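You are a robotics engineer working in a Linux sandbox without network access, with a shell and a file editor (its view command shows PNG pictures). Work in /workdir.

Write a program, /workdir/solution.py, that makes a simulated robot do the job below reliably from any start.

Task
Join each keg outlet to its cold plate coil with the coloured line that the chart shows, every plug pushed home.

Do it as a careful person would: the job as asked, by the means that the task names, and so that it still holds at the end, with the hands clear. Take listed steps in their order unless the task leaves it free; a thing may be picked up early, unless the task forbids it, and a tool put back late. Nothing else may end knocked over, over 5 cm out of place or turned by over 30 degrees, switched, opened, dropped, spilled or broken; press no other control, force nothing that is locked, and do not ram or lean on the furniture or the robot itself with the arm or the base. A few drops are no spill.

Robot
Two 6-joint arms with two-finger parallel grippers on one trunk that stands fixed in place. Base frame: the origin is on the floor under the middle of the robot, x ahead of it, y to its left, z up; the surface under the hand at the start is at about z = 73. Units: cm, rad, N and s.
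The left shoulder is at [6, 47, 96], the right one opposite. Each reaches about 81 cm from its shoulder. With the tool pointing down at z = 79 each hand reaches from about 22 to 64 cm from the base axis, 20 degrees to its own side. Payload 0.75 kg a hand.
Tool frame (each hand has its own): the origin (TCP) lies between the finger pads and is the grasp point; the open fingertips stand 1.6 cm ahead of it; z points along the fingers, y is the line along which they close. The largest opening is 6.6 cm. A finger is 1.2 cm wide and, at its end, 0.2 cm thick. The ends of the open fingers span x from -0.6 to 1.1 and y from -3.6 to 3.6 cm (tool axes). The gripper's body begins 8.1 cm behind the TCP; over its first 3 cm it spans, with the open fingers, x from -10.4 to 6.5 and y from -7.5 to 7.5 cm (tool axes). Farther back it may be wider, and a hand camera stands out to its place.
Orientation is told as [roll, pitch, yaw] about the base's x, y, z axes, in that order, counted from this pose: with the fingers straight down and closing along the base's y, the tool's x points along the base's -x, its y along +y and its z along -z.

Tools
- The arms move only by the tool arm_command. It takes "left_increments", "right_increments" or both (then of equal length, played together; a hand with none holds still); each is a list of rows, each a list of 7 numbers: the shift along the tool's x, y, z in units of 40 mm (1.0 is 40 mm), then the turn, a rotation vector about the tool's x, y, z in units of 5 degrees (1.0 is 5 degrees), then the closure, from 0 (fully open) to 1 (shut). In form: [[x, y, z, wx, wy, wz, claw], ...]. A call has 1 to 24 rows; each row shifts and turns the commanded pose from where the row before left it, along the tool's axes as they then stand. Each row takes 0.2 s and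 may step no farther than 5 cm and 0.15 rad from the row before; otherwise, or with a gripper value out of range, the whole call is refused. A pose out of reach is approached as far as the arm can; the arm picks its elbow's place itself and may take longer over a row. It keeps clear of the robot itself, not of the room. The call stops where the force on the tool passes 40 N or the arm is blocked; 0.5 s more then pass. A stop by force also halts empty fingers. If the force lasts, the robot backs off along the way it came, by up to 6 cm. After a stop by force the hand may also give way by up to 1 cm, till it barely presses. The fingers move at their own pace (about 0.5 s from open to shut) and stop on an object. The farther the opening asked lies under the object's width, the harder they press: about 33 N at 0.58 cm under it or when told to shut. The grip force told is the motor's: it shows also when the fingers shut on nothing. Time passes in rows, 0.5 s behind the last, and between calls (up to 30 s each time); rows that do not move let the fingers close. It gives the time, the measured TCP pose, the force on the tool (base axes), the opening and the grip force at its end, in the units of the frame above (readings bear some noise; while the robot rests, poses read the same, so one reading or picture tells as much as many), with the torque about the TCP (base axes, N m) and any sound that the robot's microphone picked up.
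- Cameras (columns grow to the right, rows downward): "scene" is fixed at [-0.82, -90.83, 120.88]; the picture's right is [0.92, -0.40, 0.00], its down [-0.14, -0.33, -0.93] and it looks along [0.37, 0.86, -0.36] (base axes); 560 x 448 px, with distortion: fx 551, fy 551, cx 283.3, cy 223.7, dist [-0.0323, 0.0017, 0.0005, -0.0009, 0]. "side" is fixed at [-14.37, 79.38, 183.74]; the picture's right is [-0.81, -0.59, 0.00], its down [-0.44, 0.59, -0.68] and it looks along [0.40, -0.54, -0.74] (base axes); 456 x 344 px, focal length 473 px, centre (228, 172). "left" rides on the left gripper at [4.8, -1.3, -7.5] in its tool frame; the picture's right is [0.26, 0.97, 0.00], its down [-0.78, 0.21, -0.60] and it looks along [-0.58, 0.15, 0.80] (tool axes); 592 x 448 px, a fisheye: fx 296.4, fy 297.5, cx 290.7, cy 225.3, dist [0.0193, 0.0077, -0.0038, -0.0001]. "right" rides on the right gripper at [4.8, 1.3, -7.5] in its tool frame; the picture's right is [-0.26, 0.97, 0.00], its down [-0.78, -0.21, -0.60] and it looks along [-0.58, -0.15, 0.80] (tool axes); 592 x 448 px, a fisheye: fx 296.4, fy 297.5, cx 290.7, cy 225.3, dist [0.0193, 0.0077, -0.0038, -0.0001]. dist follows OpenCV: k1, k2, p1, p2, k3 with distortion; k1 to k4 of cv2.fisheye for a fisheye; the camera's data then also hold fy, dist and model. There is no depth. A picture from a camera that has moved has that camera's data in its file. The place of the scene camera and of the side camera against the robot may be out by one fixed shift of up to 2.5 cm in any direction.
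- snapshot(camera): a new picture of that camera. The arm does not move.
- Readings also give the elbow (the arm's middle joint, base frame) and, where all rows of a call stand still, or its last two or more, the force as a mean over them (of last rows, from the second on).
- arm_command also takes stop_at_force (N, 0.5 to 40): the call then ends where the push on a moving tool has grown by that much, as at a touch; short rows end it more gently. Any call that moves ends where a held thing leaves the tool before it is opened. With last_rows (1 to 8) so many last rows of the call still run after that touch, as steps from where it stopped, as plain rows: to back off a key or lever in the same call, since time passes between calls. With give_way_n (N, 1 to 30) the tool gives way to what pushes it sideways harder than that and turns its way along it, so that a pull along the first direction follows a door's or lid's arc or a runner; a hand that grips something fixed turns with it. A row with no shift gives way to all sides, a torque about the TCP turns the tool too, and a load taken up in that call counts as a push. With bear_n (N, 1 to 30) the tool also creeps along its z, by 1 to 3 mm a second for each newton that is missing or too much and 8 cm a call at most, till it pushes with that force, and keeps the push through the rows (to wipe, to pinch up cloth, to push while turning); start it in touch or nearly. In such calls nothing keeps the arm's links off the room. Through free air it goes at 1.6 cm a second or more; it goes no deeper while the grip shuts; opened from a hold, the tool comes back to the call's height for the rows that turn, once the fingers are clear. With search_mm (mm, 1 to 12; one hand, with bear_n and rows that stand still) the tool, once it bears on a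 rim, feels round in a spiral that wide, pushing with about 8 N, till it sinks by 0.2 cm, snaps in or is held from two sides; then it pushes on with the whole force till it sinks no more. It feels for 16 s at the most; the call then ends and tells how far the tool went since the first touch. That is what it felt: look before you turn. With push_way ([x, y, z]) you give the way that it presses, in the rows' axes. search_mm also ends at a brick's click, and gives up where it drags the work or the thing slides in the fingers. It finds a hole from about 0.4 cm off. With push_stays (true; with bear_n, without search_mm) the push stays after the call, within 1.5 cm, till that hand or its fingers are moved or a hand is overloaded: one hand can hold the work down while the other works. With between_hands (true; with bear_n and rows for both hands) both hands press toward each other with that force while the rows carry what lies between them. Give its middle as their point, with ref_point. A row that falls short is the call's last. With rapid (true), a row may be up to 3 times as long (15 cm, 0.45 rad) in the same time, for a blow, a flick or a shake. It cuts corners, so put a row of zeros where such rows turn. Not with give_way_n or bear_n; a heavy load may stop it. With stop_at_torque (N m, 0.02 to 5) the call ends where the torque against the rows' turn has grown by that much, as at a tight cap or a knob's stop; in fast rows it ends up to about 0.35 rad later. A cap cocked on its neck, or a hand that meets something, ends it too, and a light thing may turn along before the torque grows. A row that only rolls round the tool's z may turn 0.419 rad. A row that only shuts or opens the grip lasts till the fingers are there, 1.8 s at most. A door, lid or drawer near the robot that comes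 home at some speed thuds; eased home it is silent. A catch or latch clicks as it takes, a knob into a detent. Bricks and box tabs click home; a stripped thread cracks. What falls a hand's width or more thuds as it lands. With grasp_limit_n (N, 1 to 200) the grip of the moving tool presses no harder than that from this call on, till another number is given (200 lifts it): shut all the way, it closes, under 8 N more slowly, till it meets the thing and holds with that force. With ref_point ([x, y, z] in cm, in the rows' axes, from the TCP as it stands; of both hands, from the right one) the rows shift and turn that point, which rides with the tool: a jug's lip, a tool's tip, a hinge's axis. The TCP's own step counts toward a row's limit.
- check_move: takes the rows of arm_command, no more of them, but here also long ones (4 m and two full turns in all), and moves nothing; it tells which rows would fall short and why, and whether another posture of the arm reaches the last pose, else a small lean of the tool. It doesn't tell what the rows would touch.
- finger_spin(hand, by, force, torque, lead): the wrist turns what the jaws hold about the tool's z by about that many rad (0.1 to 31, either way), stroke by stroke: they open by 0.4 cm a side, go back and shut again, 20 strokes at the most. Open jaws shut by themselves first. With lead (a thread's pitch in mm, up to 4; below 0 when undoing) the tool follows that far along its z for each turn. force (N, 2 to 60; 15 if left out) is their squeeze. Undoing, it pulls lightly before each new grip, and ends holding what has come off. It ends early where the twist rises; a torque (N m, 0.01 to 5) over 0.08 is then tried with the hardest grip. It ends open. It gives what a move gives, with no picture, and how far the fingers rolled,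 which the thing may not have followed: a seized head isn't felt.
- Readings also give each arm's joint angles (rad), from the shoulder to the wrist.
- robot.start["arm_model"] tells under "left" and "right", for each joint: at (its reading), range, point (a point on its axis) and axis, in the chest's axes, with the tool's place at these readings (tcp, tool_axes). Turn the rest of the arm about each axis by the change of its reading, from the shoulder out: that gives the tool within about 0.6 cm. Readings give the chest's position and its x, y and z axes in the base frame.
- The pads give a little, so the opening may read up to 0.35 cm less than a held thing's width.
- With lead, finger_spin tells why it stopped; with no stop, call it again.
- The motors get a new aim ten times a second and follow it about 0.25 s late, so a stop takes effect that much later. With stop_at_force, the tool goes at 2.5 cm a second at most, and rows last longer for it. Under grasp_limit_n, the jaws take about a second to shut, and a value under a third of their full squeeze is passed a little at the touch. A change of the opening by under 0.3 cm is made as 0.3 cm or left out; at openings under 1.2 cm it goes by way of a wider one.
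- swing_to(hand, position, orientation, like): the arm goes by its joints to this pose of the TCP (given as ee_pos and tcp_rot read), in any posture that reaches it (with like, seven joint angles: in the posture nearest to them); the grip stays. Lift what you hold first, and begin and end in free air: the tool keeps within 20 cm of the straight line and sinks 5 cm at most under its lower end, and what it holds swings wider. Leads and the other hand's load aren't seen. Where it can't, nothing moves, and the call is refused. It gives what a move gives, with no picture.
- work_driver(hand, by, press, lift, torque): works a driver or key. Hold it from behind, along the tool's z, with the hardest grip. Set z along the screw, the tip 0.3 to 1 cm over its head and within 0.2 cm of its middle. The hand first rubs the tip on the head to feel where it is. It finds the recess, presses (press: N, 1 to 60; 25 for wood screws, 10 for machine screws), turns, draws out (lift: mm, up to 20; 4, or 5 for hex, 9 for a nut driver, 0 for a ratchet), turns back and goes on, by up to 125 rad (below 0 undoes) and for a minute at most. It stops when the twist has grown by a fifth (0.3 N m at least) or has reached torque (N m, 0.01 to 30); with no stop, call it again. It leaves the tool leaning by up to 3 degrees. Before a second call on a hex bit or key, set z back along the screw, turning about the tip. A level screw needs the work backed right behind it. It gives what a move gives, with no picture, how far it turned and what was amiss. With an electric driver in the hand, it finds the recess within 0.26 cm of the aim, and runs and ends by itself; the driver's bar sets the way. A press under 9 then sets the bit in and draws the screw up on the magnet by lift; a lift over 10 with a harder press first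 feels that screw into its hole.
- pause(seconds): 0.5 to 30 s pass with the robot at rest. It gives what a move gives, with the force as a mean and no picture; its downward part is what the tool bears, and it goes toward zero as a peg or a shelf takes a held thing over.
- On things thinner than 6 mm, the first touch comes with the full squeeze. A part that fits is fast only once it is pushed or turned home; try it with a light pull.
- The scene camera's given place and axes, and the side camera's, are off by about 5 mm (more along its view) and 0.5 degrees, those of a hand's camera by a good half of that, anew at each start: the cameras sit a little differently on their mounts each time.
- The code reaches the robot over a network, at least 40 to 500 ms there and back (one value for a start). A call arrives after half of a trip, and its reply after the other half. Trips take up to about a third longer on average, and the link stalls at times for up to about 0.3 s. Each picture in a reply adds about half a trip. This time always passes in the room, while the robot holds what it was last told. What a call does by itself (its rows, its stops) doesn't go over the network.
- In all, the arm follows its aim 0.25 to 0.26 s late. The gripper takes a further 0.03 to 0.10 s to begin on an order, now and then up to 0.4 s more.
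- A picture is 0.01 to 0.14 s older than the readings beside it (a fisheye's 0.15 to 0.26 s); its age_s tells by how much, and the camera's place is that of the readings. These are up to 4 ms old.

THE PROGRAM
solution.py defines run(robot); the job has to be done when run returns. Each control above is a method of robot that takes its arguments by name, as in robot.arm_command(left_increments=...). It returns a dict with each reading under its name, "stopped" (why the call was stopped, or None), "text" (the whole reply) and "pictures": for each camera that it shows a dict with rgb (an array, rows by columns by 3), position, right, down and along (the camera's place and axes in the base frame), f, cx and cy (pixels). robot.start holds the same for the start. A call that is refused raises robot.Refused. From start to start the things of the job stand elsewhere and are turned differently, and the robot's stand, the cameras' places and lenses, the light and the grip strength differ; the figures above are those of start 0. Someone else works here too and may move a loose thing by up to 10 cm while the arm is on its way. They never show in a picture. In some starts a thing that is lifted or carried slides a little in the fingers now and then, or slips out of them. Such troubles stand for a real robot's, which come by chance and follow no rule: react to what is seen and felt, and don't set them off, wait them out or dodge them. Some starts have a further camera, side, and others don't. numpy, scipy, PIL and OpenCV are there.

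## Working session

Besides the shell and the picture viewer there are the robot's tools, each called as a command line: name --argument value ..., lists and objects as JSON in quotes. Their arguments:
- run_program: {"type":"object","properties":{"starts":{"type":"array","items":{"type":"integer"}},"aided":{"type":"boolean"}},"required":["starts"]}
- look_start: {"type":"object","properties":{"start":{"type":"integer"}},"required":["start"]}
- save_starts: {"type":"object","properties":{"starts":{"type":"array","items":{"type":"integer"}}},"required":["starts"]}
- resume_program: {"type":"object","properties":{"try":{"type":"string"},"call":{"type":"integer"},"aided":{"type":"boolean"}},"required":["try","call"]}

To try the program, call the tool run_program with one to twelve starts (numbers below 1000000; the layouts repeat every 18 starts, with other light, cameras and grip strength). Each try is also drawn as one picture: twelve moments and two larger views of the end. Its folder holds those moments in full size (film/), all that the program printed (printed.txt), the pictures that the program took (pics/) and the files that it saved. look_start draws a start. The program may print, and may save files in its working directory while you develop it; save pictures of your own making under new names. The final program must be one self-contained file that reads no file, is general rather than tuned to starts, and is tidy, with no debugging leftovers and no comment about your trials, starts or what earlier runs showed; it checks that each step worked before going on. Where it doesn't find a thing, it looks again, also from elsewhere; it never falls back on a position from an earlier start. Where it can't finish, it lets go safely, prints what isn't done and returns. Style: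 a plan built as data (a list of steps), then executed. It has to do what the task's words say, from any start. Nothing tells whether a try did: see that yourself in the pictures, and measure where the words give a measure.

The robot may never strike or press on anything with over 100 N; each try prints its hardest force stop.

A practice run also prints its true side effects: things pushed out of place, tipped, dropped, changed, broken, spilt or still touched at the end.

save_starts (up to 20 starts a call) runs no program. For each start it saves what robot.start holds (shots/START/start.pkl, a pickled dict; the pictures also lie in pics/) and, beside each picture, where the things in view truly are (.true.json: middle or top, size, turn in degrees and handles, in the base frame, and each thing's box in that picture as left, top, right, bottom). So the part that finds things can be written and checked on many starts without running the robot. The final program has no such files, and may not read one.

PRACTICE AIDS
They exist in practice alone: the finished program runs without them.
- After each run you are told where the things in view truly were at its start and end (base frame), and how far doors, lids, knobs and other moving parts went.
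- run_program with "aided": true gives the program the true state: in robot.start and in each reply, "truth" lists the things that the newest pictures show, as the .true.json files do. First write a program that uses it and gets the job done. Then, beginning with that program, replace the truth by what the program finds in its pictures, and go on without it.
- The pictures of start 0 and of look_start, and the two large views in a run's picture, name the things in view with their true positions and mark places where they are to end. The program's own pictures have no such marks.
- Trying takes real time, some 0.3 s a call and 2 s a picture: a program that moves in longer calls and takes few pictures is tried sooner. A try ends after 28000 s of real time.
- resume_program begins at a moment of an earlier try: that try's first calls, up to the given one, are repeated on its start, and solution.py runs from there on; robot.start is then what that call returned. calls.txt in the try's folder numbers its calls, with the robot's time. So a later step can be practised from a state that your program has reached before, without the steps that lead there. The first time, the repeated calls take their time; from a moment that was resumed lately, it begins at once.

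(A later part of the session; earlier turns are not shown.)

```bash
cd /workdir; ls; cat build.sh; wc -l src/*.py; cat src/a_core.py
```

```text
__pycache__
bench.pkl
bench.py
build.sh
cam.py
cov.py
dev.py
ins.py
lg.py
lib0.py
mk.py
mkresume.py
mont.py
pics
ref13.pkl
replay.py
runs
sh.py
shots
solution.py
src
src_018
src_021
st.py
start0
t10.py
t11.py
t12.py
t13.py
t14.py
t15.py
t16.py
t17.py
t18.py
t19.py
t2.py
t20.py
t21.py
t22.py
t23.py
t24.py
t25.py
t26.py
t3.py
t4.py
t5.py
t6.py
t7.py
t8.py
t9.py
t_col.py
t_fing.py
t_plug.py
t_ring.py
trk.py
v
#!/bin/sh
cd /workdir
if [ "$1" = final ]; then cat src/[a-e]_*.py > solution.py; else cat src/[a-e]_*.py dev.py > solution.py; fi
python -m py_compile solution.py && wc -l solution.py
  388 src/a_core.py
  403 src/b_vision.py
  110 src/c_chart.py
  106 src/d_grasp.py
  685 src/e_job.py
 1692 total
"""Join each keg outlet to its cold plate coil with the line that the chart shows.

The hand cameras find the sockets, read the chart and calibrate the arms. The chart
becomes a list of steps, one for each plug. A step takes the plug from the table, lines
it up with its socket by sight and pushes it straight in until it snaps home.
Units are cm, N and rad; attitudes are written in degrees.
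"""
from collections import namedtuple
from dataclasses import dataclass, field, replace
from functools import cache, cached_property
from itertools import product

import cv2
import numpy as np
from scipy.optimize import least_squares, linear_sum_assignment
from scipy.spatial.transform import Rotation

SIDE = {"left": 1, "right": -1}
AHEAD, LEFT, UP = np.eye(3)
TOOL_DOWN = np.diag([-1.0, 1.0, -1.0])
TABLE_Z = 73.0
FULL_OPENING = 6.6
BODY_MARGIN = 26.0  # a wrist just above the table has to stay about this far ahead of the base
JOINTS = [0, 1, 3, 4, 5, 6]
JOINT_STIFFNESS = 100.0 * np.array([67, 230, 250, 70, 140, 10])  # N cm / rad
# A finger in the tool's frame, from its root to its tip: z, least and greatest x, inner and outer side.
FINGER = np.array([[-8.1, -3.4, 2.8, 0.6, 4.2], [-5.5, -2.7, 2.6, 0.5, 3.4], [-4.5, -2.4, 2.3, 0.45, 3.0],
                   [-3.8, -2.2, 1.8, 0.4, 2.2], [1.6, -0.6, 0.6, 0.0, 0.3]])


class Trouble(Exception):
    """A step did not work; the text says why."""


# ---------------------------------------------------------------- geometry

Pose = namedtuple("Pose", "p R")


def unit(v):
    v = np.asarray(v, float)
    return v / np.maximum(np.linalg.norm(v, axis=-1, keepdims=True), 1e-12)


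def length(v):
    return np.linalg.norm(v, axis=-1)


def soften(errors, tolerance):
    """Errors as a least-squares fit should count them, so that stray ones pull little."""
    return np.sign(errors) * tolerance * np.sqrt(np.log1p((errors / tolerance) ** 2))


def turn(vector):
    return cv2.Rodrigues(np.asarray(vector, float))[0]


def turn_vector(matrix):
    return Rotation.from_matrix(matrix).as_rotvec()


def attitude(yaw, pitch=0.0, roll=0.0):
    """Tool axes: leant forward by pitch, rolled about the heading, then turned to it."""
    yaw, pitch, roll = np.radians([yaw, pitch, roll])
    return turn(yaw * UP) @ turn(roll * AHEAD) @ turn(pitch * LEFT) @ TOOL_DOWN


def bearing(v):
    return float(np.degrees(np.arctan2(v[1], v[0])))


def level(yaw):
    return np.array([np.cos(np.radians(yaw)), np.sin(np.radians(yaw)), 0.0])


def shifted(pose, by):
    return Pose(pose.p + by, pose.R)


def wrist_of(pose):
    return pose.p - 9 * pose.R[:, 2]


def between(a, b, stride=3.0, swing=0.12, least=1):
    """Evenly spaced poses from a to b, whose heading never passes through straight back."""
    yaws = np.array([np.arctan2(-x.R[0, 1], x.R[1, 1]) for x in (a, b)])
    first, last = (turn(-yaw * UP) @ x.R for yaw, x in zip(yaws, (a, b)))
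    tilt = turn_vector(last @ first.T)
    angle = abs(yaws[1] - yaws[0]) + length(tilt)
    count = int(np.ceil(max(length(b.p - a.p) / stride, angle / swing, least)))
    return [Pose(a.p + t * (b.p - a.p), turn(np.interp(t, (0, 1), yaws) * UP) @ turn(t * tilt) @ first)
            for t in np.linspace(0, 1, count + 1)]


# ---------------------------------------------------------------- arms

class Chain:
    """An arm's kinematics, as its motors read them."""

    def __init__(self, model, chest):
        self.rest = np.array(model["at"], float)[JOINTS]
        self.limits = np.array(model["range"], float)[JOINTS]
        self.points = np.array(model["point"], float)[JOINTS] + chest
        self.axes = unit(np.array(model["axis"], float)[JOINTS])
        self.tool = Pose(np.array(model["tcp"], float) + chest,
                         Rotation.from_matrix(np.array(model["tool_axes"], float).T).as_matrix())

    def forward(self, angles):
        """The joints' points and axes, and the tool's pose."""
        R, t, points, axes = np.eye(3), np.zeros(3), [], []
        for point, axis, change in zip(self.points, self.axes, angles - self.rest):
            points.append(R @ point + t)
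            axes.append(R @ axis)
            step = turn(axes[-1] * change)
            R, t = step @ R, step @ (t - points[-1]) + points[-1]
        return np.array(points), np.array(axes), Pose(R @ self.tool.p + t, R @ self.tool.R)

    def jacobian(self, angles, at):
        points, axes, _ = self.forward(angles)
        return np.vstack([np.cross(axes, at - points).T, axes.T])

    def inverse(self, pose):
        """Joint angles for a pose, or None if it is out of reach."""
        angles = self.rest.copy()
        for goal in between(self.tool, pose, 15.0, 0.6)[1:] + [pose] * 6:
            tool = self.forward(angles)[2]
            miss = np.r_[(goal.p - tool.p) / 30, turn_vector(goal.R @ tool.R.T)]
            J = self.jacobian(angles, tool.p) / np.array([30, 30, 30, 1, 1, 1])[:, None]
            angles = angles + np.clip(np.linalg.solve(J.T @ J + 1e-3 * np.eye(6), J.T @ miss), -0.7, 0.7)
        return angles if length(miss) < 0.02 and self.room(angles).min() > 0 else None

    def room(self, angles):
        return np.minimum(angles - self.limits[:, 0], self.limits[:, 1] - angles)


class Arm:
    """One arm. Poses are true ones: the readings, corrected by the calibrated joint offsets."""

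    def __init__(self, robot, hand, sounds):
        self.robot, self.hand, self.side, self.sounds = robot, hand, SIDE[hand], sounds
        self.chain = Chain(robot.start["arm_model"][hand], np.array(robot.start["chest position"], float))
        self.offsets = np.zeros(6)
        self.mount_error = np.zeros(6)
        self.mounts = []
        self.opening = FULL_OPENING
        self.note(robot.start)

    def note(self, reply):
        def value(name):
            return np.array(reply[f"{self.hand}_{name}"], float)

        self.reading = Pose(value("ee_pos"), Rotation.from_euler("xyz", value("tcp_rot")).as_matrix() @ TOOL_DOWN)
        self.angles = value("joint angles")[JOINTS]
        self.width = float(value("grip_width"))
        self.stopped = reply.get("stopped")
        self.force = value("mean force" if f"{self.hand}_mean force" in reply and not self.stopped else "contact_force")
        self.listen(reply)

    def listen(self, reply):
        self.sounds += [line for line in (reply.get("text") or "").splitlines() if line.startswith("heard")]

    def error(self, joints):
        """The rigid motion that takes read poses to true ones, for joints placed like these."""
        R, t = np.eye(3), np.zeros(3)
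        for point, axis, offset in zip(joints[0][::-1], joints[1][::-1], self.offsets[::-1]):
            step = turn(axis * offset)
            R, t = step @ R, step @ (t - point) + point
        return R, t

    def true(self, reading, joints):
        R, t = self.error(joints)
        return Pose(R @ reading.p + t, R @ reading.R)

    @property
    def pose(self):
        return self.true(self.reading, self.chain.forward(self.angles))

    def as_read(self, pose, angles):
        R, t = self.error(self.chain.forward(angles))
        return Pose(R.T @ (pose.p - t), R.T @ pose.R)

    def posture(self, pose):
        """The joint readings at which the tool truly has this pose, or None."""
        angles = self.chain.inverse(pose)
        return None if angles is None else self.chain.inverse(self.as_read(pose, angles - self.offsets))

    def reaches(self, pose, elbow=0.35):
        """Whether the pose is reached with the elbow and wrist still bent and no joint near its stop."""
        angles = self.posture(pose)
        return angles is not None and self.chain.room(angles).min() > 0.07 and angles[2] > elbow and angles[4] > 0.2

    def rows(self, path):
        claw = float(np.clip(1 - self.opening / FULL_OPENING, 0, 1))
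        return [[*map(float, a.R.T @ (b.p - a.p) / 4), *map(float, np.degrees(turn_vector(a.R.T @ b.R)) / 5), claw]
                for a, b in zip(path, path[1:])]

    def clears_body(self, pose):
        """Ask the robot whether the hand can come down to a pose without meeting the robot's own body."""
        if wrist_of(pose)[0] > BODY_MARGIN + 4:
            return True
        low = self.as_read(shifted(pose, -0.5 * (UP + AHEAD)), self.posture(pose))
        rows = self.rows(between(self.reading, shifted(low, 12 * UP), 10.0, 0.4) + [low])
        reply = self.robot.check_move(**{f"{self.hand}_increments": rows})
        self.listen(reply)
        return f" {len(rows)} (" not in reply["text"]

    def aim(self, pose):
        """The pose as it will read when the tool is truly there."""
        angles = self.posture(pose)
        if angles is None:
            raise Trouble(f"{np.round(pose.p)} is out of the {self.hand} arm's reach")
        return self.as_read(pose, angles)

    def play(self, path, **options):
        return play({self: path}, **options)

    def move(self, *poses, **options):
        return move({self: poses}, **options)

    def grip(self, opening):
        self.opening = opening
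        self.play([self.reading], rest=3)

    def press(self, forces, at):
        """Have the held tool press harder at a point by each of these forces in turn.

        The joints are springs, so the aim has to go aslant for the force to be straight."""
        levers = self.chain.jacobian(self.angles, at)[:3].T
        motion = self.chain.jacobian(self.angles, self.reading.p)
        path = [self.reading]
        for force in forces:
            step = motion @ (levers @ force / JOINT_STIFFNESS)
            path += between(path[-1], Pose(path[-1].p + step[:3], turn(step[3:]) @ path[-1].R), 0.5, 0.03)[1:]
        return self.play(path, rest=2)

    def look(self):
        reply = self.robot.snapshot(camera=self.hand)
        self.listen(reply)
        return View(self, reply["pictures"][self.hand])


def play(paths, rest=0, **options):
    """Step one arm or both along paths of read poses, then rest for some rows; True if nothing stopped them."""
    robot = next(iter(paths)).robot
    rows = {f"{arm.hand}_increments": arm.rows(path + path[-1:] * rest) for arm, path in paths.items()}
    for first in range(0, max(map(len, rows.values())), 24):
        reply = robot.arm_command(**{name: own[first:first + 24] for name, own in rows.items()}, **options)
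        for arm in paths:
            arm.note(reply)
        if reply.get("stopped"):
            return False
    return True


def move(ways, stride=3.0, **options):
    """Take one arm or both through their poses in straight lines, from where the tools have really got to."""
    paths = {arm: [arm.reading] for arm in ways}
    for poses in zip(*ways.values()):
        legs = [(path, arm.aim(pose)) for (arm, path), pose in zip(paths.items(), poses)]
        steps = max(len(between(path[-1], goal, stride)) for path, goal in legs) - 1
        for path, goal in legs:
            path += between(path[-1], goal, stride, least=steps)[1:]
    return play(paths, **options)


# ---------------------------------------------------------------- pictures

class View:
    """A picture from a hand's fisheye camera, placed by the arm's present calibration."""

    def __init__(self, arm, picture):
        self.arm, self.rgb = arm, np.asarray(picture["rgb"])
        self.focal = np.array([picture["f"], picture.get("fy", picture["f"])], float)
        self.middle = np.array([picture["cx"], picture["cy"]], float)
        self.warp = np.array(picture["dist"], float)[:4]
        self.reading, self.joints, self.width = arm.reading, arm.chain.forward(arm.angles), arm.width
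        axes = Rotation.from_matrix(np.array([picture[k] for k in ("right", "down", "along")], float).T).as_matrix()
        arm.mounts.append(Pose(self.reading.R.T @ (picture["position"] - self.reading.p), self.reading.R.T @ axes))
        self.mount = Pose(np.mean([m.p for m in arm.mounts], 0),
                          Rotation.from_matrix([m.R for m in arm.mounts]).mean().as_matrix())
        self.place()

    def place(self):
        self.tool = self.arm.true(self.reading, self.joints)
        self.eye = self.tool.p + self.tool.R @ (self.mount.p + self.arm.mount_error[:3])
        self.axes = self.tool.R @ turn(self.arm.mount_error[3:]) @ self.mount.R

    def stretch(self, angle):
        return np.polyval(np.r_[self.warp[::-1], 1], angle ** 2)

    def project(self, points):
        seen = (np.asarray(points, float) - self.eye) @ self.axes
        off = np.maximum(np.hypot(seen[..., 0], seen[..., 1]), 1e-9)
        angle = np.arctan2(off, seen[..., 2])
        return seen[..., :2] * (angle * self.stretch(angle) / off)[..., None] * self.focal + self.middle

    def ray(self, pixels):
        flat = (np.asarray(pixels, float) - self.middle) / self.focal
        angle = far = np.maximum(length(flat), 1e-9)
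        for _ in range(6):
            angle = far / self.stretch(angle)
        seen = np.concatenate([flat * (np.sin(angle) / far)[..., None], np.cos(angle)[..., None]], -1)
        return seen @ self.axes.T

    def onto(self, pixels, point, normal):
        """Where the pixels' rays meet a plane."""
        rays = self.ray(pixels)
        return self.eye + rays * ((point - self.eye) @ normal / (rays @ normal))[..., None]

    def sample(self, image, points, outside=None):
        """The image's values where these points appear."""
        return read_pixels(image, self.project(points), outside)

    def shows(self, points, margin=0.15):
        """Whether the points lie in the picture with no finger before them."""
        pixels = self.project(points)
        size = np.array(self.rgb.shape[1::-1])
        free = ((pixels > 2) & (pixels < size - 3)).all(-1) & (length(pixels - self.middle) < 1.07 * self.focal[0])
        eye, ends = (self.eye - self.tool.p) @ self.tool.R, (points - self.tool.p) @ self.tool.R
        for z in np.arange(FINGER[-1, 0], -7.0, -0.35):
            share = (z - eye[2]) / np.maximum(ends[..., 2] - eye[2], 1e-6)
            x, y = (eye[k] + share * (ends[..., k] - eye[k]) for k in (0, 1))
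            front, back, inner, outer = finger_section(z) + margin * np.array([-1, 1, -1, 1])
            out = np.abs(y) - self.width / 2
            free &= ~((share < 1) & (x > front) & (x < back) & (out > inner) & (out < outer))
        return free

    @cached_property
    def table_colour(self):
        spots = grid(np.arange(24, 50, 0.5), np.arange(-50, 50, 0.5), TABLE_Z)
        seen = self.shows(spots, 0.5)
        return np.median(self.sample(self.rgb, spots)[seen] if seen.any() else self.rgb.reshape(-1, 3), 0)

    @cached_property
    def masks(self):
        """Where each line's colour and the plugs' grey show, judged against the table's colour."""
        red, green, blue = np.moveaxis(np.log((blur(self.rgb, 0.7) + 8) / (self.table_colour + 8)), -1, 0)
        warm, cool, light = red - green, blue - green, (red + green + blue) / 3
        neutral = (cool < 0.55) & (warm > -0.45)
        pale_yellow = (cool + 1.25 * warm < -0.3) & (red > 0.05)
        masks = {"green": (warm < -0.5) & (cool < 0.25),
                 "blue": (cool > 0.55) & (warm < -0.33),
                 "yellow": ((cool < -0.27) | pale_yellow) & (warm < 0.04) & (warm > -0.45) & (green > -0.35),
                 "orange": (warm - cool > 0.42) & (warm >= 0.04) & (red > -0.3),
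                 "black": neutral & (light < -0.35) & (cool > 0.04) & (warm < 0.02),
                 "grey": neutral & (light >= -0.35) & (cool > 0.13) & (warm < -0.08)}
        for name in ("yellow", "orange"):  # close the gaps that highlights leave
            masks[name] = cv2.morphologyEx(masks[name].astype(np.uint8), cv2.MORPH_CLOSE, np.ones((5, 5)))
        return {name: blur(mask, 0.7) for name, mask in masks.items()}

    @cached_property
    def contrast(self):
        """Two colour differences and the brightness, in which outlines are sought."""
        soft = blur(self.rgb, 0.7)
        return np.dstack([soft[..., 0] - soft[..., 1], soft[..., 2] - soft[..., 1], 0.6 * soft.mean(2)])

    @cached_property
    def brightness(self):
        return np.log(self.rgb.astype(np.float32).mean(2) + 12)


def finger_section(z):
    return np.array([np.interp(z, FINGER[:, 0], column) for column in FINGER.T[1:]])


def grid(xs, ys, z):
    x, y = np.meshgrid(xs, ys, indexing="ij")
    return np.stack([x, y, np.full(x.shape, z)], -1)


def read_pixels(image, pixels, outside=None):
    shape = pixels.shape[:-1]
    maps = np.clip(pixels, -9e3, 9e3).astype(np.float32).reshape(-1, shape[-1], 2)
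    border = cv2.BORDER_REPLICATE if outside is None else cv2.BORDER_CONSTANT
    values = cv2.remap(image, maps[..., 0], maps[..., 1], cv2.INTER_LINEAR, borderMode=border, borderValue=outside or 0)
    return values.reshape(shape + image.shape[2:])


def blur(image, sigma):
    return cv2.GaussianBlur(image.astype(np.float32), (0, 0), sigma)


def peaks(score, spacing, least):
    """Rows and columns of the local maxima, best first."""
    found = np.argwhere((score == cv2.dilate(score, np.ones((spacing, spacing)))) & (score > least))
    return found[np.argsort(-score[tuple(found.T)])]
```

```bash
cd /workdir; cat src/e_job.py | head -420
```

```text
# ---------------------------------------------------------------- the job

TRAVEL_HEIGHT = 13.0  # of the tool above the table
TRIES_PER_PLUG = 12
MISHAPS_AT_MOST = 12
HANDS_APART = 22.0
TAUT = 10.0  # a carried line that pulls this hard has caught on something
SAG = 0.05  # a plug that is aimed at a socket comes to rest this much lower
STRAYED = 0.7
HOME_WITHIN = 0.13
PUSHES = [(10, 0), (14, 0), (17, 0), (19, 0), (18, 3), (22, 0), (20, 5)]  # ahead, and round about

# Places to look from: the tool's x, its y and its height above the table, then yaw and pitch.
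# They are written for the left hand and mirrored for the right one.
ASIDE = (30, 33, 33, 0, -12)
TABLE_VIEWS = [(28, 6, 27, -20, -2), (35, 24, 27, 30, -16)]
MORE_TABLE_VIEWS = [(38, 21, 30, 90, 0), (40, 8, 24, 0, -5), (42, 8, 22, 60, -10), (42, 36, 26, 60, -10),
                    (29, 22, 24, 90, 0), (40, 28, 24, -80, 0)]
OTHER_BOX_VIEW = (38, 6, 27, -35, -40)
BOX_VIEWS = [(36, 14, 24, 0, -35), (33, 20, 22, 0, -42), (33, 8, 26, 0, -40), (39, 24, 22, 0, -42)]
CHART_VIEWS = [(38, 22, 40, 0, -44), (42, 16, 39, 0, -39), (44, 30, 37, 0, -41), (34, 26, 39, 0, -49),
               (34, 14, 40, 15, -45), (36, 34, 40, -10, -44)]


@dataclass(eq=False)
class Step:
    """Put an end of this line home in this socket."""
    colour: str
    column: str
    socket: Socket
    placed: bool = False  # its pin is in the socket
    done: bool = False  # and it is home
    misses: list = field(default_factory=list)  # for each failed pick, whether it was by the cord
    tries: int = 0
    surprise: float = 0.0  # how much worse its grasp has looked from close by than from afar

    @property
    def name(self):
        return f"the {self.colour} line's plug for its {self.column}"

    @property
    def mouth(self):
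        return self.socket.box.sockets[self.socket.number]


class Job:
    def __init__(self, robot):
        self.setbacks = (Trouble, robot.Refused)
        self.sounds = []
        self.arms = [Arm(robot, hand, self.sounds) for hand in SIDE]
        self.table = TABLE_Z
        self.boxes = []
        self.plan = []
        self.views = []
        self.phantoms = []  # finds that were not there on a closer look
        self.inspected = False

    def heard(self, sound):
        return any(sound in line for line in self.sounds)

    def forget(self, sound):
        self.sounds[:] = [line for line in self.sounds if sound not in line]

    # ---- looking round

    def outlook(self, arm, place):
        x, y, height, yaw, pitch = place
        return Pose(np.array([x, y * arm.side, self.table + height]), attitude(yaw * arm.side, pitch))

    def overhead(self, arm, pose, height=TRAVEL_HEIGHT):
        """A pose raised to at least this height above the table, if the arm reaches there."""
        raised = shifted(pose, max(0.0, self.table + height - pose.p[2]) * UP)
        return pose if arm.posture(raised) is None else raised

    def travel(self, arm, goal):
        """Go to a pose by a way that stays above the boxes and the lines."""
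        way = [self.overhead(arm, end) for end in (arm.pose, goal) if end.p[2] < self.table + TRAVEL_HEIGHT - 1]
        if not arm.move(*way, goal, rest=2):
            raise Trouble(f"the {arm.hand} arm was held up on its way")

    def look_from(self, arm, pose):
        arm.opening = FULL_OPENING
        self.travel(arm, pose)
        return arm.look()

    def park(self, arm):
        if length(arm.pose.p - self.outlook(arm, ASIDE).p) > 3:
            self.travel(arm, self.outlook(arm, ASIDE))

    def park_all(self):
        for arm in self.arms:
            self.park(arm)

    def overview(self, arms):
        return [self.look_from(arm, self.outlook(arm, place)) for arm in arms for place in TABLE_VIEWS]

    def facing(self, arm, box):
        """A close place from which a hand's camera sees all of a box's sockets and labels."""
        return Pose(box.middle - 10.5 * box.inward + 11.5 * UP, attitude(box.yaw, -40, -8 * arm.side))

    def find_box(self, arm):
        """Find the row of sockets on an arm's side; gives the box and the view that shows it."""
        for place in BOX_VIEWS:
            view = self.look_from(arm, self.outlook(arm, place))
            rows = find_rows(view, Box(np.array([place[0] + 17.0, place[1] * arm.side, self.table + 4]), 0.0, 5.0))
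            rows = [row for row in rows if row[2, 1] * arm.side > 0]
            if rows:
                row = max(rows, key=lambda row: row[2, 1] * arm.side)
                return Box(row.mean(0), 0.0, length(row[0] - row[-1]) / 4), view
        raise Trouble(f"no row of sockets was found on the {arm.hand}")

    def survey(self):
        """Find the boxes and calibrate the arms on them and on the plugs; gives views of the boxes' faces."""
        self.park_all()
        for _ in range(3):
            self.boxes, self.views, upright = [], [], []
            for arm in self.arms:
                arm.offsets, arm.mount_error = np.zeros(6), np.zeros(6)
                box, view = self.find_box(arm)
                self.boxes.append(box)
                upright += [view, self.look_from(arm, self.facing(arm, box)), self.look_from(arm, self.outlook(arm, OTHER_BOX_VIEW))]
                self.views += self.overview([arm]) + [self.look_from(arm, self.outlook(arm, MORE_TABLE_VIEWS[0]))]
            plugs = plug_sightings(self.views + upright, TABLE_Z, self.boxes)
            calibrate(self.arms, self.boxes, row_sightings(upright, self.boxes), plugs)
            rings = ring_sightings(self.views + upright, self.boxes)
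            self.table, miss = calibrate(self.arms, self.boxes, rings, plugs)
            if miss < 0.7 and len(rings) >= 20:
                return upright
        raise Trouble("the pictures of the boxes do not agree")

    def read_wiring(self, label_views):
        entries = {}
        for place, (arm, box) in product(CHART_VIEWS, zip(self.arms, self.boxes)):
            entries.update(read_chart(self.look_from(arm, self.outlook(arm, place)), box, self.table))
            self.park(arm)
            sockets = len(entries) == len(COLOURS) * len(COLUMNS) and wiring(entries, label_views, self.boxes)
            if sockets:
                return sockets
        raise Trouble("the chart could not be read")

    def make_plan(self):
        """Two steps for each line. The lines nearest the boxes come first, as the others will cover them."""
        sockets = self.read_wiring(self.survey())
        plugs = self.loose_plugs(self.views)

        def distance(colour):
            own = [min(box.distance(p.centre * [1, 0, 1] + box.middle * LEFT) for box in self.boxes)
                   for p in plugs if p.colour == colour]
            return np.mean(own) + min(own) if own else 30.0

        self.plan = [Step(colour, column, sockets[colour, column])
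                     for colour, column in product(sorted(COLOURS, key=distance), COLUMNS)]

    def loose_plugs(self, views):
        """The plugs that lie on the table, each from its best view."""
        left = {colour: 2 - sum(s.placed for s in self.plan if s.colour == colour) for colour in COLOURS}
        seen = [p for view in views for p in find_plugs(view, self.table, self.boxes, [c for c in left if left[c]])]
        plugs = []
        for plug in sorted(seen, key=lambda p: length(p.centre - p.view.eye) / 100 - p.score):
            known = any(same(plug, p, 5) for p in plugs) or any(same(plug, p, 3) for p in self.phantoms)
            if left[plug.colour] and not known and not self.is_seated(plug):
                left[plug.colour] -= 1
                plugs.append(plug)
        return plugs

    def is_seated(self, plug):
        """Whether a find is only a plug in its socket, seen against the table."""
        sight = unit(plug.centre - plug.view.eye)
        return any(length(np.cross(s.mouth - back * s.socket.box.inward - plug.view.eye, sight)) < 1.8
                   for s in self.plan if s.placed and s.colour == plug.colour for back in (1.5, 4.0))

    def other_end(self, step):
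        return next(s for s in self.plan if s.colour == step.colour and s is not step)

    def plug_for(self, step, plugs):
        """The loose end that is meant for a step's socket, or None."""
        other = self.other_end(step)
        own = sorted((p for p in plugs if p.colour == step.colour), key=lambda p: (other.mouth - step.mouth) @ p.centre)
        if len(own) == 1 and not other.placed and length(own[0].centre - other.mouth) < length(own[0].centre - step.mouth):
            return None
        return own[0] if own else None

    # ---- choosing a grasp

    @cache
    def plugging_roll(self, arm, step):
        """The least roll toward its own side with which an arm can push a plug home there, or None."""
        box = step.socket.box
        for roll in -arm.side * np.arange(0, 36, 5):
            if arm.reaches(holding(step.mouth - box.inward, attitude(box.yaw, LEAN, roll)), elbow=0.95):
                return roll
        return None

    def plugger(self, step):
        own = self.arms[self.boxes.index(step.socket.box)]
        return min(self.arms, key=lambda arm: (self.plugging_roll(arm, step) is None, arm is not own))

    def clearance(self, pose, approach, opening):
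        """How near the hand comes to a box or a seated plug on its way down to a pose."""
        points = np.concatenate([pose.p + lift * approach + hand_points(opening) @ pose.R.T for lift in (0, 2.5, 5)])
        gaps = [box.distance(points).min() for box in self.boxes]
        for step in (s for s in self.plan if s.placed):
            seated = step.mouth - np.arange(0, 5.1, 0.7)[:, None] * step.socket.box.inward
            gaps.append(length(points[:, None] - seated).min() - PLUG_RADIUS)
        return min(gaps)

    def holds_on(self, step, plug, views):
        """Where a plug could be got at: by its body, by the cord behind it or, unseen, by the cord's far end."""
        if plug is not None:
            yield Hold(7.0 * is_covered(plug), plug.at(GRIP_AT), plug.axis, PLUG_RADIUS, plug)
            for point, axis in cord_spots(plug.view, step.colour, self.table, self.boxes):
                tail = length(point - plug.centre)
                if 3.8 < tail < 26 and (point - plug.centre) @ plug.axis < -2:
                    yield Hold(3 + 0.25 * tail, point, axis * np.sign(axis @ plug.axis), CORD_RADIUS, plug)
            return
        root = self.other_end(step).mouth
        for view in views if self.other_end(step).placed else []:
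            for point, axis in cord_spots(view, step.colour, self.table, self.boxes):
                axis, tail = axis * np.sign(axis @ (point - root)), max(LINE_LENGTH - 1.1 * length(point - root), 5.0)
                guess = Plug(step.colour, point + min(tail, 30.0) * axis, axis, 0.0, view)
                yield Hold(10 + 0.25 * tail, point, axis, CORD_RADIUS, guess)

    def best_grasp(self, step, plug, views, arms):
        """The least awkward way to take hold of a step's plug, or None."""
        pluggers = [arm for arm in arms if self.plugging_roll(arm, step) is not None]
        options = []
        for hold in self.holds_on(step, plug, views):
            on_cord = hold.radius == CORD_RADIUS
            room = elbow_room(hold, self.table)
            opening = 2 * (hold.radius + np.clip(room - 0.7, 0.4, 1.4 if on_cord else 0.7))
            crowded = np.interp(room, (0.0, 0.5, 0.9, 1.4), (12, 8, 1.2, 0)) + 2.5 * step.misses.count(on_cord)
            for arm, flip, pitch, roll in product(arms, (0, 180), (LEAN, LEAN + 5, 0), (0, -10, 10, -20, 20, -28, 28)):
                if on_cord and (abs(roll) > 10 or pitch == LEAN + 5):
                    continue
                direct = not on_cord and arm in pluggers and not flip and pitch < 0 and abs(roll) <= 10
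                yaw = (bearing(hold.axis) + flip + 180) % 360 - 180
                pose = grasp_pose(hold.point, attitude(yaw, pitch, roll), opening, max(self.table, hold.point[2] - 1.3))
                awkward = (3 * (not direct) + abs(roll) / 14 + flip / 360 + abs(pitch - LEAN * direct) / 30
                           + max(0.0, -hold.point[1] * arm.side) / 20 + 2.5 * max(0.0, BODY_MARGIN - wrist_of(pose)[0]))
                approach = attitude(yaw, 0, roll) @ -UP
                options.append(Grasp(hold.cost + crowded + awkward, step, arm, pose, approach, opening, hold.plug, on_cord, direct))
        return next(filter(self.is_feasible, sorted(options, key=lambda grasp: grasp.cost)[:800]), None)

    def is_feasible(self, grasp):
        arm, pose = grasp.arm, grasp.pose
        return (self.clearance(pose, grasp.approach, grasp.opening) > 0.45 and arm.reaches(pose)
                and arm.reaches(shifted(pose, HOVER * grasp.approach)) and arm.clears_body(pose))

    def look_for(self, steps):
        """The loose plugs, from new pictures; more are taken while a plug for these steps doesn't show."""
        self.views = self.overview(self.arms)
        plugs = self.loose_plugs(self.views)
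        for place, arm in product(MORE_TABLE_VIEWS, self.arms):
            if any(self.plug_for(step, plugs) is None for step in steps) and arm.reaches(self.outlook(arm, place)):
                self.park_all()
                self.views.append(self.look_from(arm, self.outlook(arm, place)))
                plugs = self.loose_plugs(self.views)
        return plugs

    def line_grasps(self, steps, plugs):
        """How awkward a line is, and the grasps for the next go at it.

        An end that lies badly is moved first. Then each hand takes one end, so that neither is
        dragged under the other lines or off the table while the first is plugged in."""
        grasps = [self.best_grasp(step, self.plug_for(step, plugs), self.views, self.arms) for step in steps]
        cost = max(grasp.cost if grasp else 30.0 for grasp in grasps)
        grasps = sorted(filter(None, grasps), key=lambda grasp: (grasp.direct, -grasp.cost))
        if len(grasps) == 2 and not grasps[0].direct and grasps[0].step.tries >= 4 + grasps[1].step.tries:
            return cost, grasps[1:]
        hands = {grasp.arm: grasp.pose.p[1] * grasp.arm.side for grasp in grasps}
        return cost, grasps if sum(hands.values()) > HANDS_APART and len(hands) == 2 else grasps[:1]

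    def choose(self):
        """The steps of the line to work on now, and the grasps for them.

        A line that is half plugged in comes first, then the plan's order, unless a plug is hard to get at."""
        lines = []
        for rank, colour in enumerate(dict.fromkeys(step.colour for step in self.open_steps())):
            steps = [step for step in self.open_steps() if step.colour == colour]
            lines.append((sum(step.surprise for step in steps) + 10 * (rank if len(steps) == 2 else -1), steps))
        lines.sort(key=lambda line: line[0])
        plugs = self.look_for(lines[0][1])
        best = (np.inf, lines[0][1], [])
        for delay, steps in lines:
            if delay < best[0]:
                cost, grasps = self.line_grasps(steps, plugs)
                if grasps and cost + delay < best[0]:
                    best = (cost + delay, steps, grasps)
        return best[1:]

    # ---- picking up and laying down

    def near_find(self, view, plug):
        """A plug in a close picture, on the table or held up by other lines; or None."""
        finds = []
        for lift in (0, 2, 4, 6):
            finds += [p for p in find_plugs(view, self.table + lift, self.boxes, [plug.colour])
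                      if same(p, plug, 14) and not self.is_seated(p)]
            if any(p.score > 0.75 for p in finds):
                break
        return max(finds, key=lambda p: p.score, default=None) or find_again(view, plug, self.table)

    def hover(self, grasp, height=HOVER):
        grasp.arm.opening = 4.5
        self.travel(grasp.arm, shifted(grasp.pose, height * grasp.approach))

    def look_closely(self, grasp):
        """A picture from above a grasp, and its plug as that shows it; None for a plug never yet seen."""
        for height in (HOVER, 2 * HOVER):
            self.hover(grasp, height)
            view = grasp.arm.look()
            plug = self.near_find(view, grasp.plug)
            if plug or grasp.on_cord:
                return view, plug or (replace(grasp.plug, view=view) if grasp.plug.score else None)
        self.phantoms.append(grasp.plug)
        raise Trouble("the plug is not where it was seen")

    def aim_grasp(self, grasp):
        """Hover over a grasp and settle it from close by, following the plug if it has been moved."""
        step = grasp.step
        step.tries += 1
        for look in range(4):
            view, plug = self.look_closely(grasp)
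            former, grasp = grasp, self.best_grasp(step, plug, [view], [grasp.arm])
            if grasp is None or grasp.cost > former.cost + step.surprise + 6:
                step.surprise += 6
                raise Trouble("there is no room for the fingers")
            if length(grasp.pose.p - former.pose.p) < 2.5 and length(turn_vector(grasp.pose.R @ former.pose.R.T)) < 0.4:
                return grasp
            if look and (plug is None or same(plug, former.plug, 1.5)):
                self.hover(grasp)
                return grasp
        raise Trouble("the plug does not stay in one place")

    def touch_down(self, arm, pose, approach):
        """Lower the fingertips till they meet the table; gives how far above the pose they stopped."""
        for height in (2.6, 1.8, 1.0):
            arm.move(shifted(pose, height * approach), stride=1.0, stop_at_force=20)
        for _ in range(2):
            arm.move(shifted(pose, -0.5 * approach), stride=0.3, stop_at_force=5)
            height = (arm.pose.p - pose.p) @ approach
            if height < 0.35:
                break
        return height

    def holds(self, arm, on_cord=False):
        return 0.25 < arm.width < 0.9 if on_cord else 1.2 < arm.width < 1.75

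    def take(self, grasp):
        """Close the fingers on a grasp; gives its plug in the tool's frame. A cord may arch, so it is sought higher up too."""
        arm, plug = grasp.arm, grasp.plug
        arm.opening = grasp.opening
        grasp.step.misses.append(grasp.on_cord)
        if self.touch_down(arm, grasp.pose, grasp.approach) > 0.8:
            raise Trouble("something lies under the fingers")
        arm.grip(0.0)
        for height in (2.0, 4.0):
            if grasp.on_cord and arm.width <= 0.25:
                arm.grip(grasp.opening)
                arm.move(shifted(grasp.pose, height * grasp.approach), stride=1.0, rest=2)
                arm.grip(0.0)
        if not self.holds(arm, grasp.on_cord):
            raise Trouble(f"the fingers closed to {arm.width:.1f} cm")
        grasp.step.misses.pop()
        tool = arm.pose
        return Plug(plug.colour, (plug.centre - tool.p) @ tool.R * [1, 0, 1], unit(plug.axis @ tool.R * [1, 0, 1]))

    def lift(self, grasps):
        move({grasp.arm: [shifted(grasp.pose, 4 * grasp.approach)] for grasp in grasps}, stride=1.5, rest=2)
        if not all(self.holds(grasp.arm, grasp.on_cord) for grasp in grasps):
            raise Trouble("it slipped from the fingers")

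    def sight(self, arm, held):
        """A new picture, and how the plug now sits in the fingers; held plugs are given in the tool's frame."""
        view = arm.look()
        tool = view.tool
        plug, agreement = find_held(view, Plug(held.colour, tool.p + tool.R @ held.centre, tool.R @ held.axis))
        if not self.holds(arm) or agreement < 0.35:
            raise Trouble("the plug is not seen in the fingers")
        return view, Plug(held.colour, (plug.centre - tool.p) @ tool.R, plug.axis @ tool.R)

    def carry(self, grasps, goals):
        """Take what the hands hold over the other lines to these poses, and back again if a line goes taut."""
        ways = {}
        for arm, goal in zip((grasp.arm for grasp in grasps), goals):
            here = arm.pose
            first = self.overhead(arm, shifted(here, 0.12 * (goal.p - here.p)))
            ways[arm] = [self.overhead(arm, here, HOVER + 2), first, self.overhead(arm, goal), goal]
        arrived = move(ways, rest=2, stop_at_force=TAUT)
        if not all(self.holds(grasp.arm, grasp.on_cord) for grasp in grasps):
            raise Trouble("it slipped from the fingers")
        if not arrived:
            for grasp in grasps:
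                grasp.step.misses.append(grasp.on_cord)
            move({arm: way[1::-1] for arm, way in ways.items()})
            raise Trouble("the line has caught on something")

    def resting_place(self, grasp):
        """The pose at which a grasp should let go, for the plug to lie free and well inside the table."""
        _, step, arm, pose, _, _, plug, _, _ = grasp
        other = self.other_end(step)
        room = free_space(self.views, self.table, self.boxes, step.colour)
        side = np.sign(step.mouth[1] - other.mouth[1])
        tether = 0.76 * (LINE_LENGTH - length(pose.p - plug.centre)) if other.placed else np.inf
        options = []
        for x, y, yaw in product(np.arange(28, 47, 2.0), np.arange(-44, 45, 2.0), side * np.array([90, 60, 30, 0])):
            spot = np.array([x, y, self.table + PLUG_RADIUS])
            swing = (yaw - bearing(plug.axis) + 180) % 360 - 180
            R = turn(np.radians(swing) * UP)
            goal = Pose(spot + R @ (pose.p - plug.centre), R @ pose.R)
            if length(goal.p - other.mouth) < tether:
                free = room((spot + np.arange(-4, 3.1, 1)[:, None] * level(yaw))[None]).min()
                near = abs(length(spot - plug.centre) - 9) / 6 + max(0.0, 34 - x) / 3
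                hauled_in = (46 - goal.p[0]) / 2  # an end that is not seen may hang over the table's edge
                cost = 2 * max(0.0, 4 - free) + abs(swing) / 50 + max(0.0, 14 - y * side) / 4 + (near if plug.score else hauled_in)
                options.append((cost, goal, holding(spot, attitude(yaw, LEAN))))
        takers = [a for a in self.arms if self.plugging_roll(a, step) is not None]
        for _, goal, regrasp in sorted(options, key=lambda option: option[0]):
            goal = grasp_pose(goal.p, goal.R, 1.5, self.table)
            if (min(wrist_of(goal)[0], wrist_of(regrasp)[0] - 2) > BODY_MARGIN
```

```bash
cd /workdir; cat src/e_job.py | tail -n +421
```

```text
                    and self.clearance(goal, UP, 3.0) > 1.5 and self.clearance(regrasp, UP, 3.0) > 1.5 and arm.reaches(goal)
                    and any(a.reaches(regrasp, elbow=0.7) for a in takers) and arm.clears_body(goal)):
                return goal
        raise Trouble("there is no free place for the plug")

    def lay_down(self, grasp):
        """Carry what a grasp has taken to a free place and let it go there."""
        arm, goal = grasp.arm, self.resting_place(grasp)
        self.carry([grasp], [shifted(goal, max(6.0, 0.6 * length(grasp.pose.p - grasp.plug.centre)) * UP)])
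        arm.move(shifted(goal, 3 * UP), stride=1.5, stop_at_force=TAUT)
        arm.move(shifted(goal, 0.3 * UP), stride=0.5, stop_at_force=8)
        self.let_go(arm)
        self.phantoms.clear()
        grasp.step.misses.clear()

    def let_go(self, arm):
        """Open the fingers a little and draw them back the way they point."""
        arm.grip(max(arm.width, 1.6) + 1.2)
        here = arm.pose
        back = unit(UP - here.R[:, 2])
        arm.move(shifted(here, 2.5 * back), stride=1.0)
        arm.move(shifted(here, HOVER * back), rest=2)

    # ---- plugging in

    def lined_up(self, step, arm, held, mouth, gap):
        """The pose that puts the held plug on a socket's axis, its tip this far from the mouth."""
        box = step.socket.box
        R = attitude(box.yaw, lean_for(held), self.plugging_roll(arm, step))
        return Pose(mouth + SAG * UP - gap * box.inward - R @ held.at(PLUG_TIP), R)

    def waiting_place(self, step, arm, held):
        return shifted(self.lined_up(step, arm, held, step.mouth, 5.5), 0.5 * UP)

    def line_up(self, step, arm, held):
        """Bring a plug's tip to its socket's mouth by sight; gives the plug and the mouth, or None if it has tipped."""
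        mouth = step.mouth
        for gap in (3.6, 1.9):
            arm.move(self.lined_up(step, arm, held, mouth, gap), stride=1.0, rest=2)
            view, held = self.sight(arm, held)
            ring = find_mouth(view, step.socket.box, step.mouth)
            mouth = mouth if ring is None else ring
            if not is_level(held):
                return held, None
        for gap in (1.0, 0.4):
            arm.move(self.lined_up(step, arm, held, mouth, gap), stride=0.5, rest=2)
        return held, mouth

    def tip(self, arm, held):
        tool = arm.pose
        return tool.p + tool.R @ held.at(PLUG_TIP)

    def depth(self, step, arm, held, mouth):
        """How far the pin is in. It is not in at all if the hand has strayed from the socket's axis."""
        way = self.tip(arm, held) - mouth
        depth = way @ step.socket.box.inward
        return depth if length(way - depth * step.socket.box.inward) < STRAYED else min(depth, 0.0)

    def enter(self, step, arm, held, mouth):
        """Creep forward till the plug bears on something."""
        idle = arm.force
        for _ in range(12):
            arm.move(self.lined_up(step, arm, held, mouth, -self.depth(step, arm, held, mouth) - 0.3), stride=0.3, rest=2)
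            if (idle - arm.force) @ step.socket.box.inward > 6 or self.heard("snap"):
                break

    def push_home(self, step, arm, held, mouth, idle, feel):
        """Push till the plug snaps home: harder as the pin gets deeper, with no load to the side to jam it.

        With feel, the hand first feels round for the way in, bearing with that force."""
        box = step.socket.box
        if feel and not self.heard("snap"):
            self.ease(arm, held)
            arm.play([arm.reading], rest=24, bear_n=feel, search_mm=5, push_way=[float(v) for v in box.inward @ arm.pose.R])
            arm.play([arm.reading], rest=3)
        for push, wiggle in PUSHES:
            if self.heard("snap") or self.depth(step, arm, held, mouth) < push / 22 - 0.2:
                break
            lacking = push * box.inward - (idle - arm.force)
            circle = [wiggle * (np.cos(a) * box.across + np.sin(a) * UP) for a in np.linspace(0, 2 * np.pi, 9) if wiggle]
            if not arm.press([0.9 * lacking, *np.diff([0 * UP, *circle, 0 * UP], axis=0)], self.tip(arm, held)):
                break
        if self.heard("snap") and not arm.stopped:
            arm.press([0.7 * (15 * box.inward - (idle - arm.force))], self.tip(arm, held))
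        self.ease(arm, held)
        return self.heard("snap")

    def ease(self, arm, held):
        """Take the load off the arm, so that it does not jump when the fingers open."""
        for _ in range(4):
            if length(arm.force) < 3:
                break
            arm.press([0.9 * arm.force], self.tip(arm, held))

    def plug_in(self, step, arm, held):
        """Bring the pin into its socket, push, let go and check; False if the plug needs another grip to get in."""
        for _ in range(3):
            held, mouth = self.line_up(step, arm, held)
            if mouth is None:
                break
            self.forget("snap")
            idle = arm.force
            self.enter(step, arm, held, mouth)
            on_rim = self.depth(step, arm, held, mouth) < 0.5
            step.done = self.push_home(step, arm, held, mouth, idle, feel=10 * on_rim)
            step.placed = step.done or self.depth(step, arm, held, mouth) > 0.85
            if step.placed:
                self.let_go(arm)
                self.inspect(step, arm)
                self.park(arm)
                return True
            arm.play([arm.reading], rest=2)
            for back in (1.0, 2.5):
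                arm.move(shifted(arm.pose, -back * step.socket.box.inward), stride=0.5)
        return False

    # ---- checking

    def seat_pose(self, step, arm, gap):
        """The pose that holds a plug which stands this far short of home."""
        box = step.socket.box
        point = step.mouth - (PLUG_PARTS[1, 2] - GRIP_AT + gap) * box.inward
        return holding(point, attitude(box.yaw, LEAN, self.plugging_roll(arm, step)))

    def check_seat(self, step, arm):
        """How far a plug stands short of home: infinite if the socket is empty, None if it can't be seen."""
        box, arm.opening, empty = step.socket.box, 5.0, 0
        for back, aside in ((0, 0), (3, 1.5), (1.5, -1.5)):
            self.travel(arm, shifted(self.seat_pose(step, arm, back), HOVER * UP + aside * box.across))
            view = arm.look()
            gap = find_seated(view, step.colour, box, step.mouth)
            if gap is not None:
                return gap
            empty += find_mouth(view, box, step.mouth) is not None
        return np.inf if empty > 1 else None

    def reseat(self, step, arm, gap, feel):
        """Grip a plug where it stands in its socket and push it on; True if it snaps home."""
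        pose, inward = self.seat_pose(step, arm, gap), step.socket.box.inward
        arm.opening = 2.9
        self.travel(arm, shifted(pose, -4 * pose.R[:, 2]))
        for height in (2.0, 0.8, -0.3):
            arm.move(shifted(pose, -height * pose.R[:, 2]), stride=0.5, rest=2, stop_at_force=8)
        arm.grip(0.0)
        self.forget("snap")
        if self.holds(arm):
            tool, centre = arm.pose, step.mouth - (PLUG_PARTS[1, 2] + gap) * inward
            held = Plug(step.colour, (centre - tool.p) @ tool.R, inward @ tool.R)
            self.push_home(step, arm, held, step.mouth, 0 * UP, feel)
        self.let_go(arm)
        return self.heard("snap")

    def inspect(self, step, arm):
        """Look at a step's socket. Push its plug on if it is not home; take the step up again if it is out."""
        for feel in (0, 13, 0, 17, None):
            gap = self.check_seat(step, arm)
            if gap is not None:
                step.placed = gap < np.inf
                step.done = gap < HOME_WITHIN and (step.done or feel != 0)
            if step.done or not step.placed or feel is None:
                return
            step.done = self.reseat(step, arm, 0.5 if gap is None else gap, feel)

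    def inspect_all(self):
        self.forget("pop")
        self.park_all()
        for arm in self.arms:
            for step in sorted((s for s in self.plan if s.tries and self.plugger(s) is arm), key=lambda s: s.mouth[1]):
                self.inspect(step, arm)
            self.park(arm)
        self.inspected = True

    # ---- running the plan

    def put_down(self, arm):
        """Put what the hand holds on the table below it, and lift the hand clear."""
        if arm.opening == 0 and arm.width > 0.2:
            here = arm.pose
            low = grasp_pose(here.p, here.R, 3.0, self.table)
            for back in np.arange(0, 14, 2.0):
                goal = Pose(np.r_[here.p[:2], low.p[2] + 0.4] - back * AHEAD, here.R)
                if self.clearance(goal, UP, 3.0) > 5 or here.p[2] < goal.p[2] + 1:
                    break
            if arm.posture(goal) is not None:
                arm.move(Pose(np.r_[goal.p[:2], here.p[2]], goal.R), stride=1.5)
                arm.move(goal, stride=0.5, stop_at_force=8)
        if arm.opening == 0 or arm.pose.p[2] < self.table + HOVER:
            self.let_go(arm)

    def clear_hand(self, arm):
        """Let go of everything and park the arm."""
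        for action in (self.put_down, self.park):
            try:
                action(arm)
            except self.setbacks as trouble:
                print(f"The {arm.hand} hand may not be clear: {trouble}.")

    def clear_hands(self, but=None):
        for arm in self.arms:
            if arm is not but:
                self.clear_hand(arm)

    def work(self, grasps):
        """One go at a line: its plugs end in their sockets, or one in a place where it is easier to take."""
        self.park_all()
        taken, plugs = [], []
        for grasp in map(self.aim_grasp, grasps):
            if not grasp.direct:
                self.clear_hands(but=grasp.arm)
                self.take(grasp)
                self.lift([grasp])
                return self.lay_down(grasp)
            plugs.append(self.take(grasp))
            taken.append(grasp)
        self.lift(taken)
        hands = [(grasp, self.sight(grasp.arm, held)[1]) for grasp, held in zip(taken, plugs)]
        unfit = [grasp for grasp, held in hands if not is_firm(held)]
        if not unfit:
            self.carry(taken, [self.waiting_place(grasp.step, grasp.arm, held) for grasp, held in hands])
            for grasp, held in hands:
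                try:
                    if not self.plug_in(grasp.step, grasp.arm, held):
                        unfit.append(grasp)
                except self.setbacks as trouble:
                    print(f"Trouble with {grasp.step.name}: {trouble}.")
                    self.clear_hand(grasp.arm)
        if unfit:
            self.clear_hands(but=unfit[0].arm)
            self.lay_down(unfit[0])

    def open_steps(self):
        return [step for step in self.plan if not step.placed and step.tries < TRIES_PER_PLUG]

    def execute(self):
        """Work through the plan. All plugs are looked at again at the end, and when one is heard to pop."""
        mishaps = 0
        while (self.open_steps() or not self.inspected) and mishaps < MISHAPS_AT_MOST:
            steps = []
            try:
                if self.heard("pop") or not self.open_steps():
                    self.inspect_all()
                    continue
                steps, grasps = self.choose()
                if not grasps:
                    for step in steps:
                        step.tries, step.surprise = step.tries + 4, step.surprise + 10
                    raise Trouble("no way to take it was found")
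                self.inspected = False
                self.work(grasps)
            except self.setbacks as trouble:
                print(f"Trouble with {f'the {steps[0].colour} line' if steps else 'looking round'}: {trouble}.")
                mishaps += not steps
                self.clear_hands()


def run(robot):
    job = Job(robot)
    try:
        job.make_plan()
        job.execute()
    except job.setbacks as trouble:
        print(f"The work stops here: {trouble}.")
    job.clear_hands()
    undone = [step.name for step in job.plan if not step.done] if job.plan else ["all of the lines"]
    print("Not done: " + "; ".join(undone) + "." if undone else "All ten plugs are home.")
```

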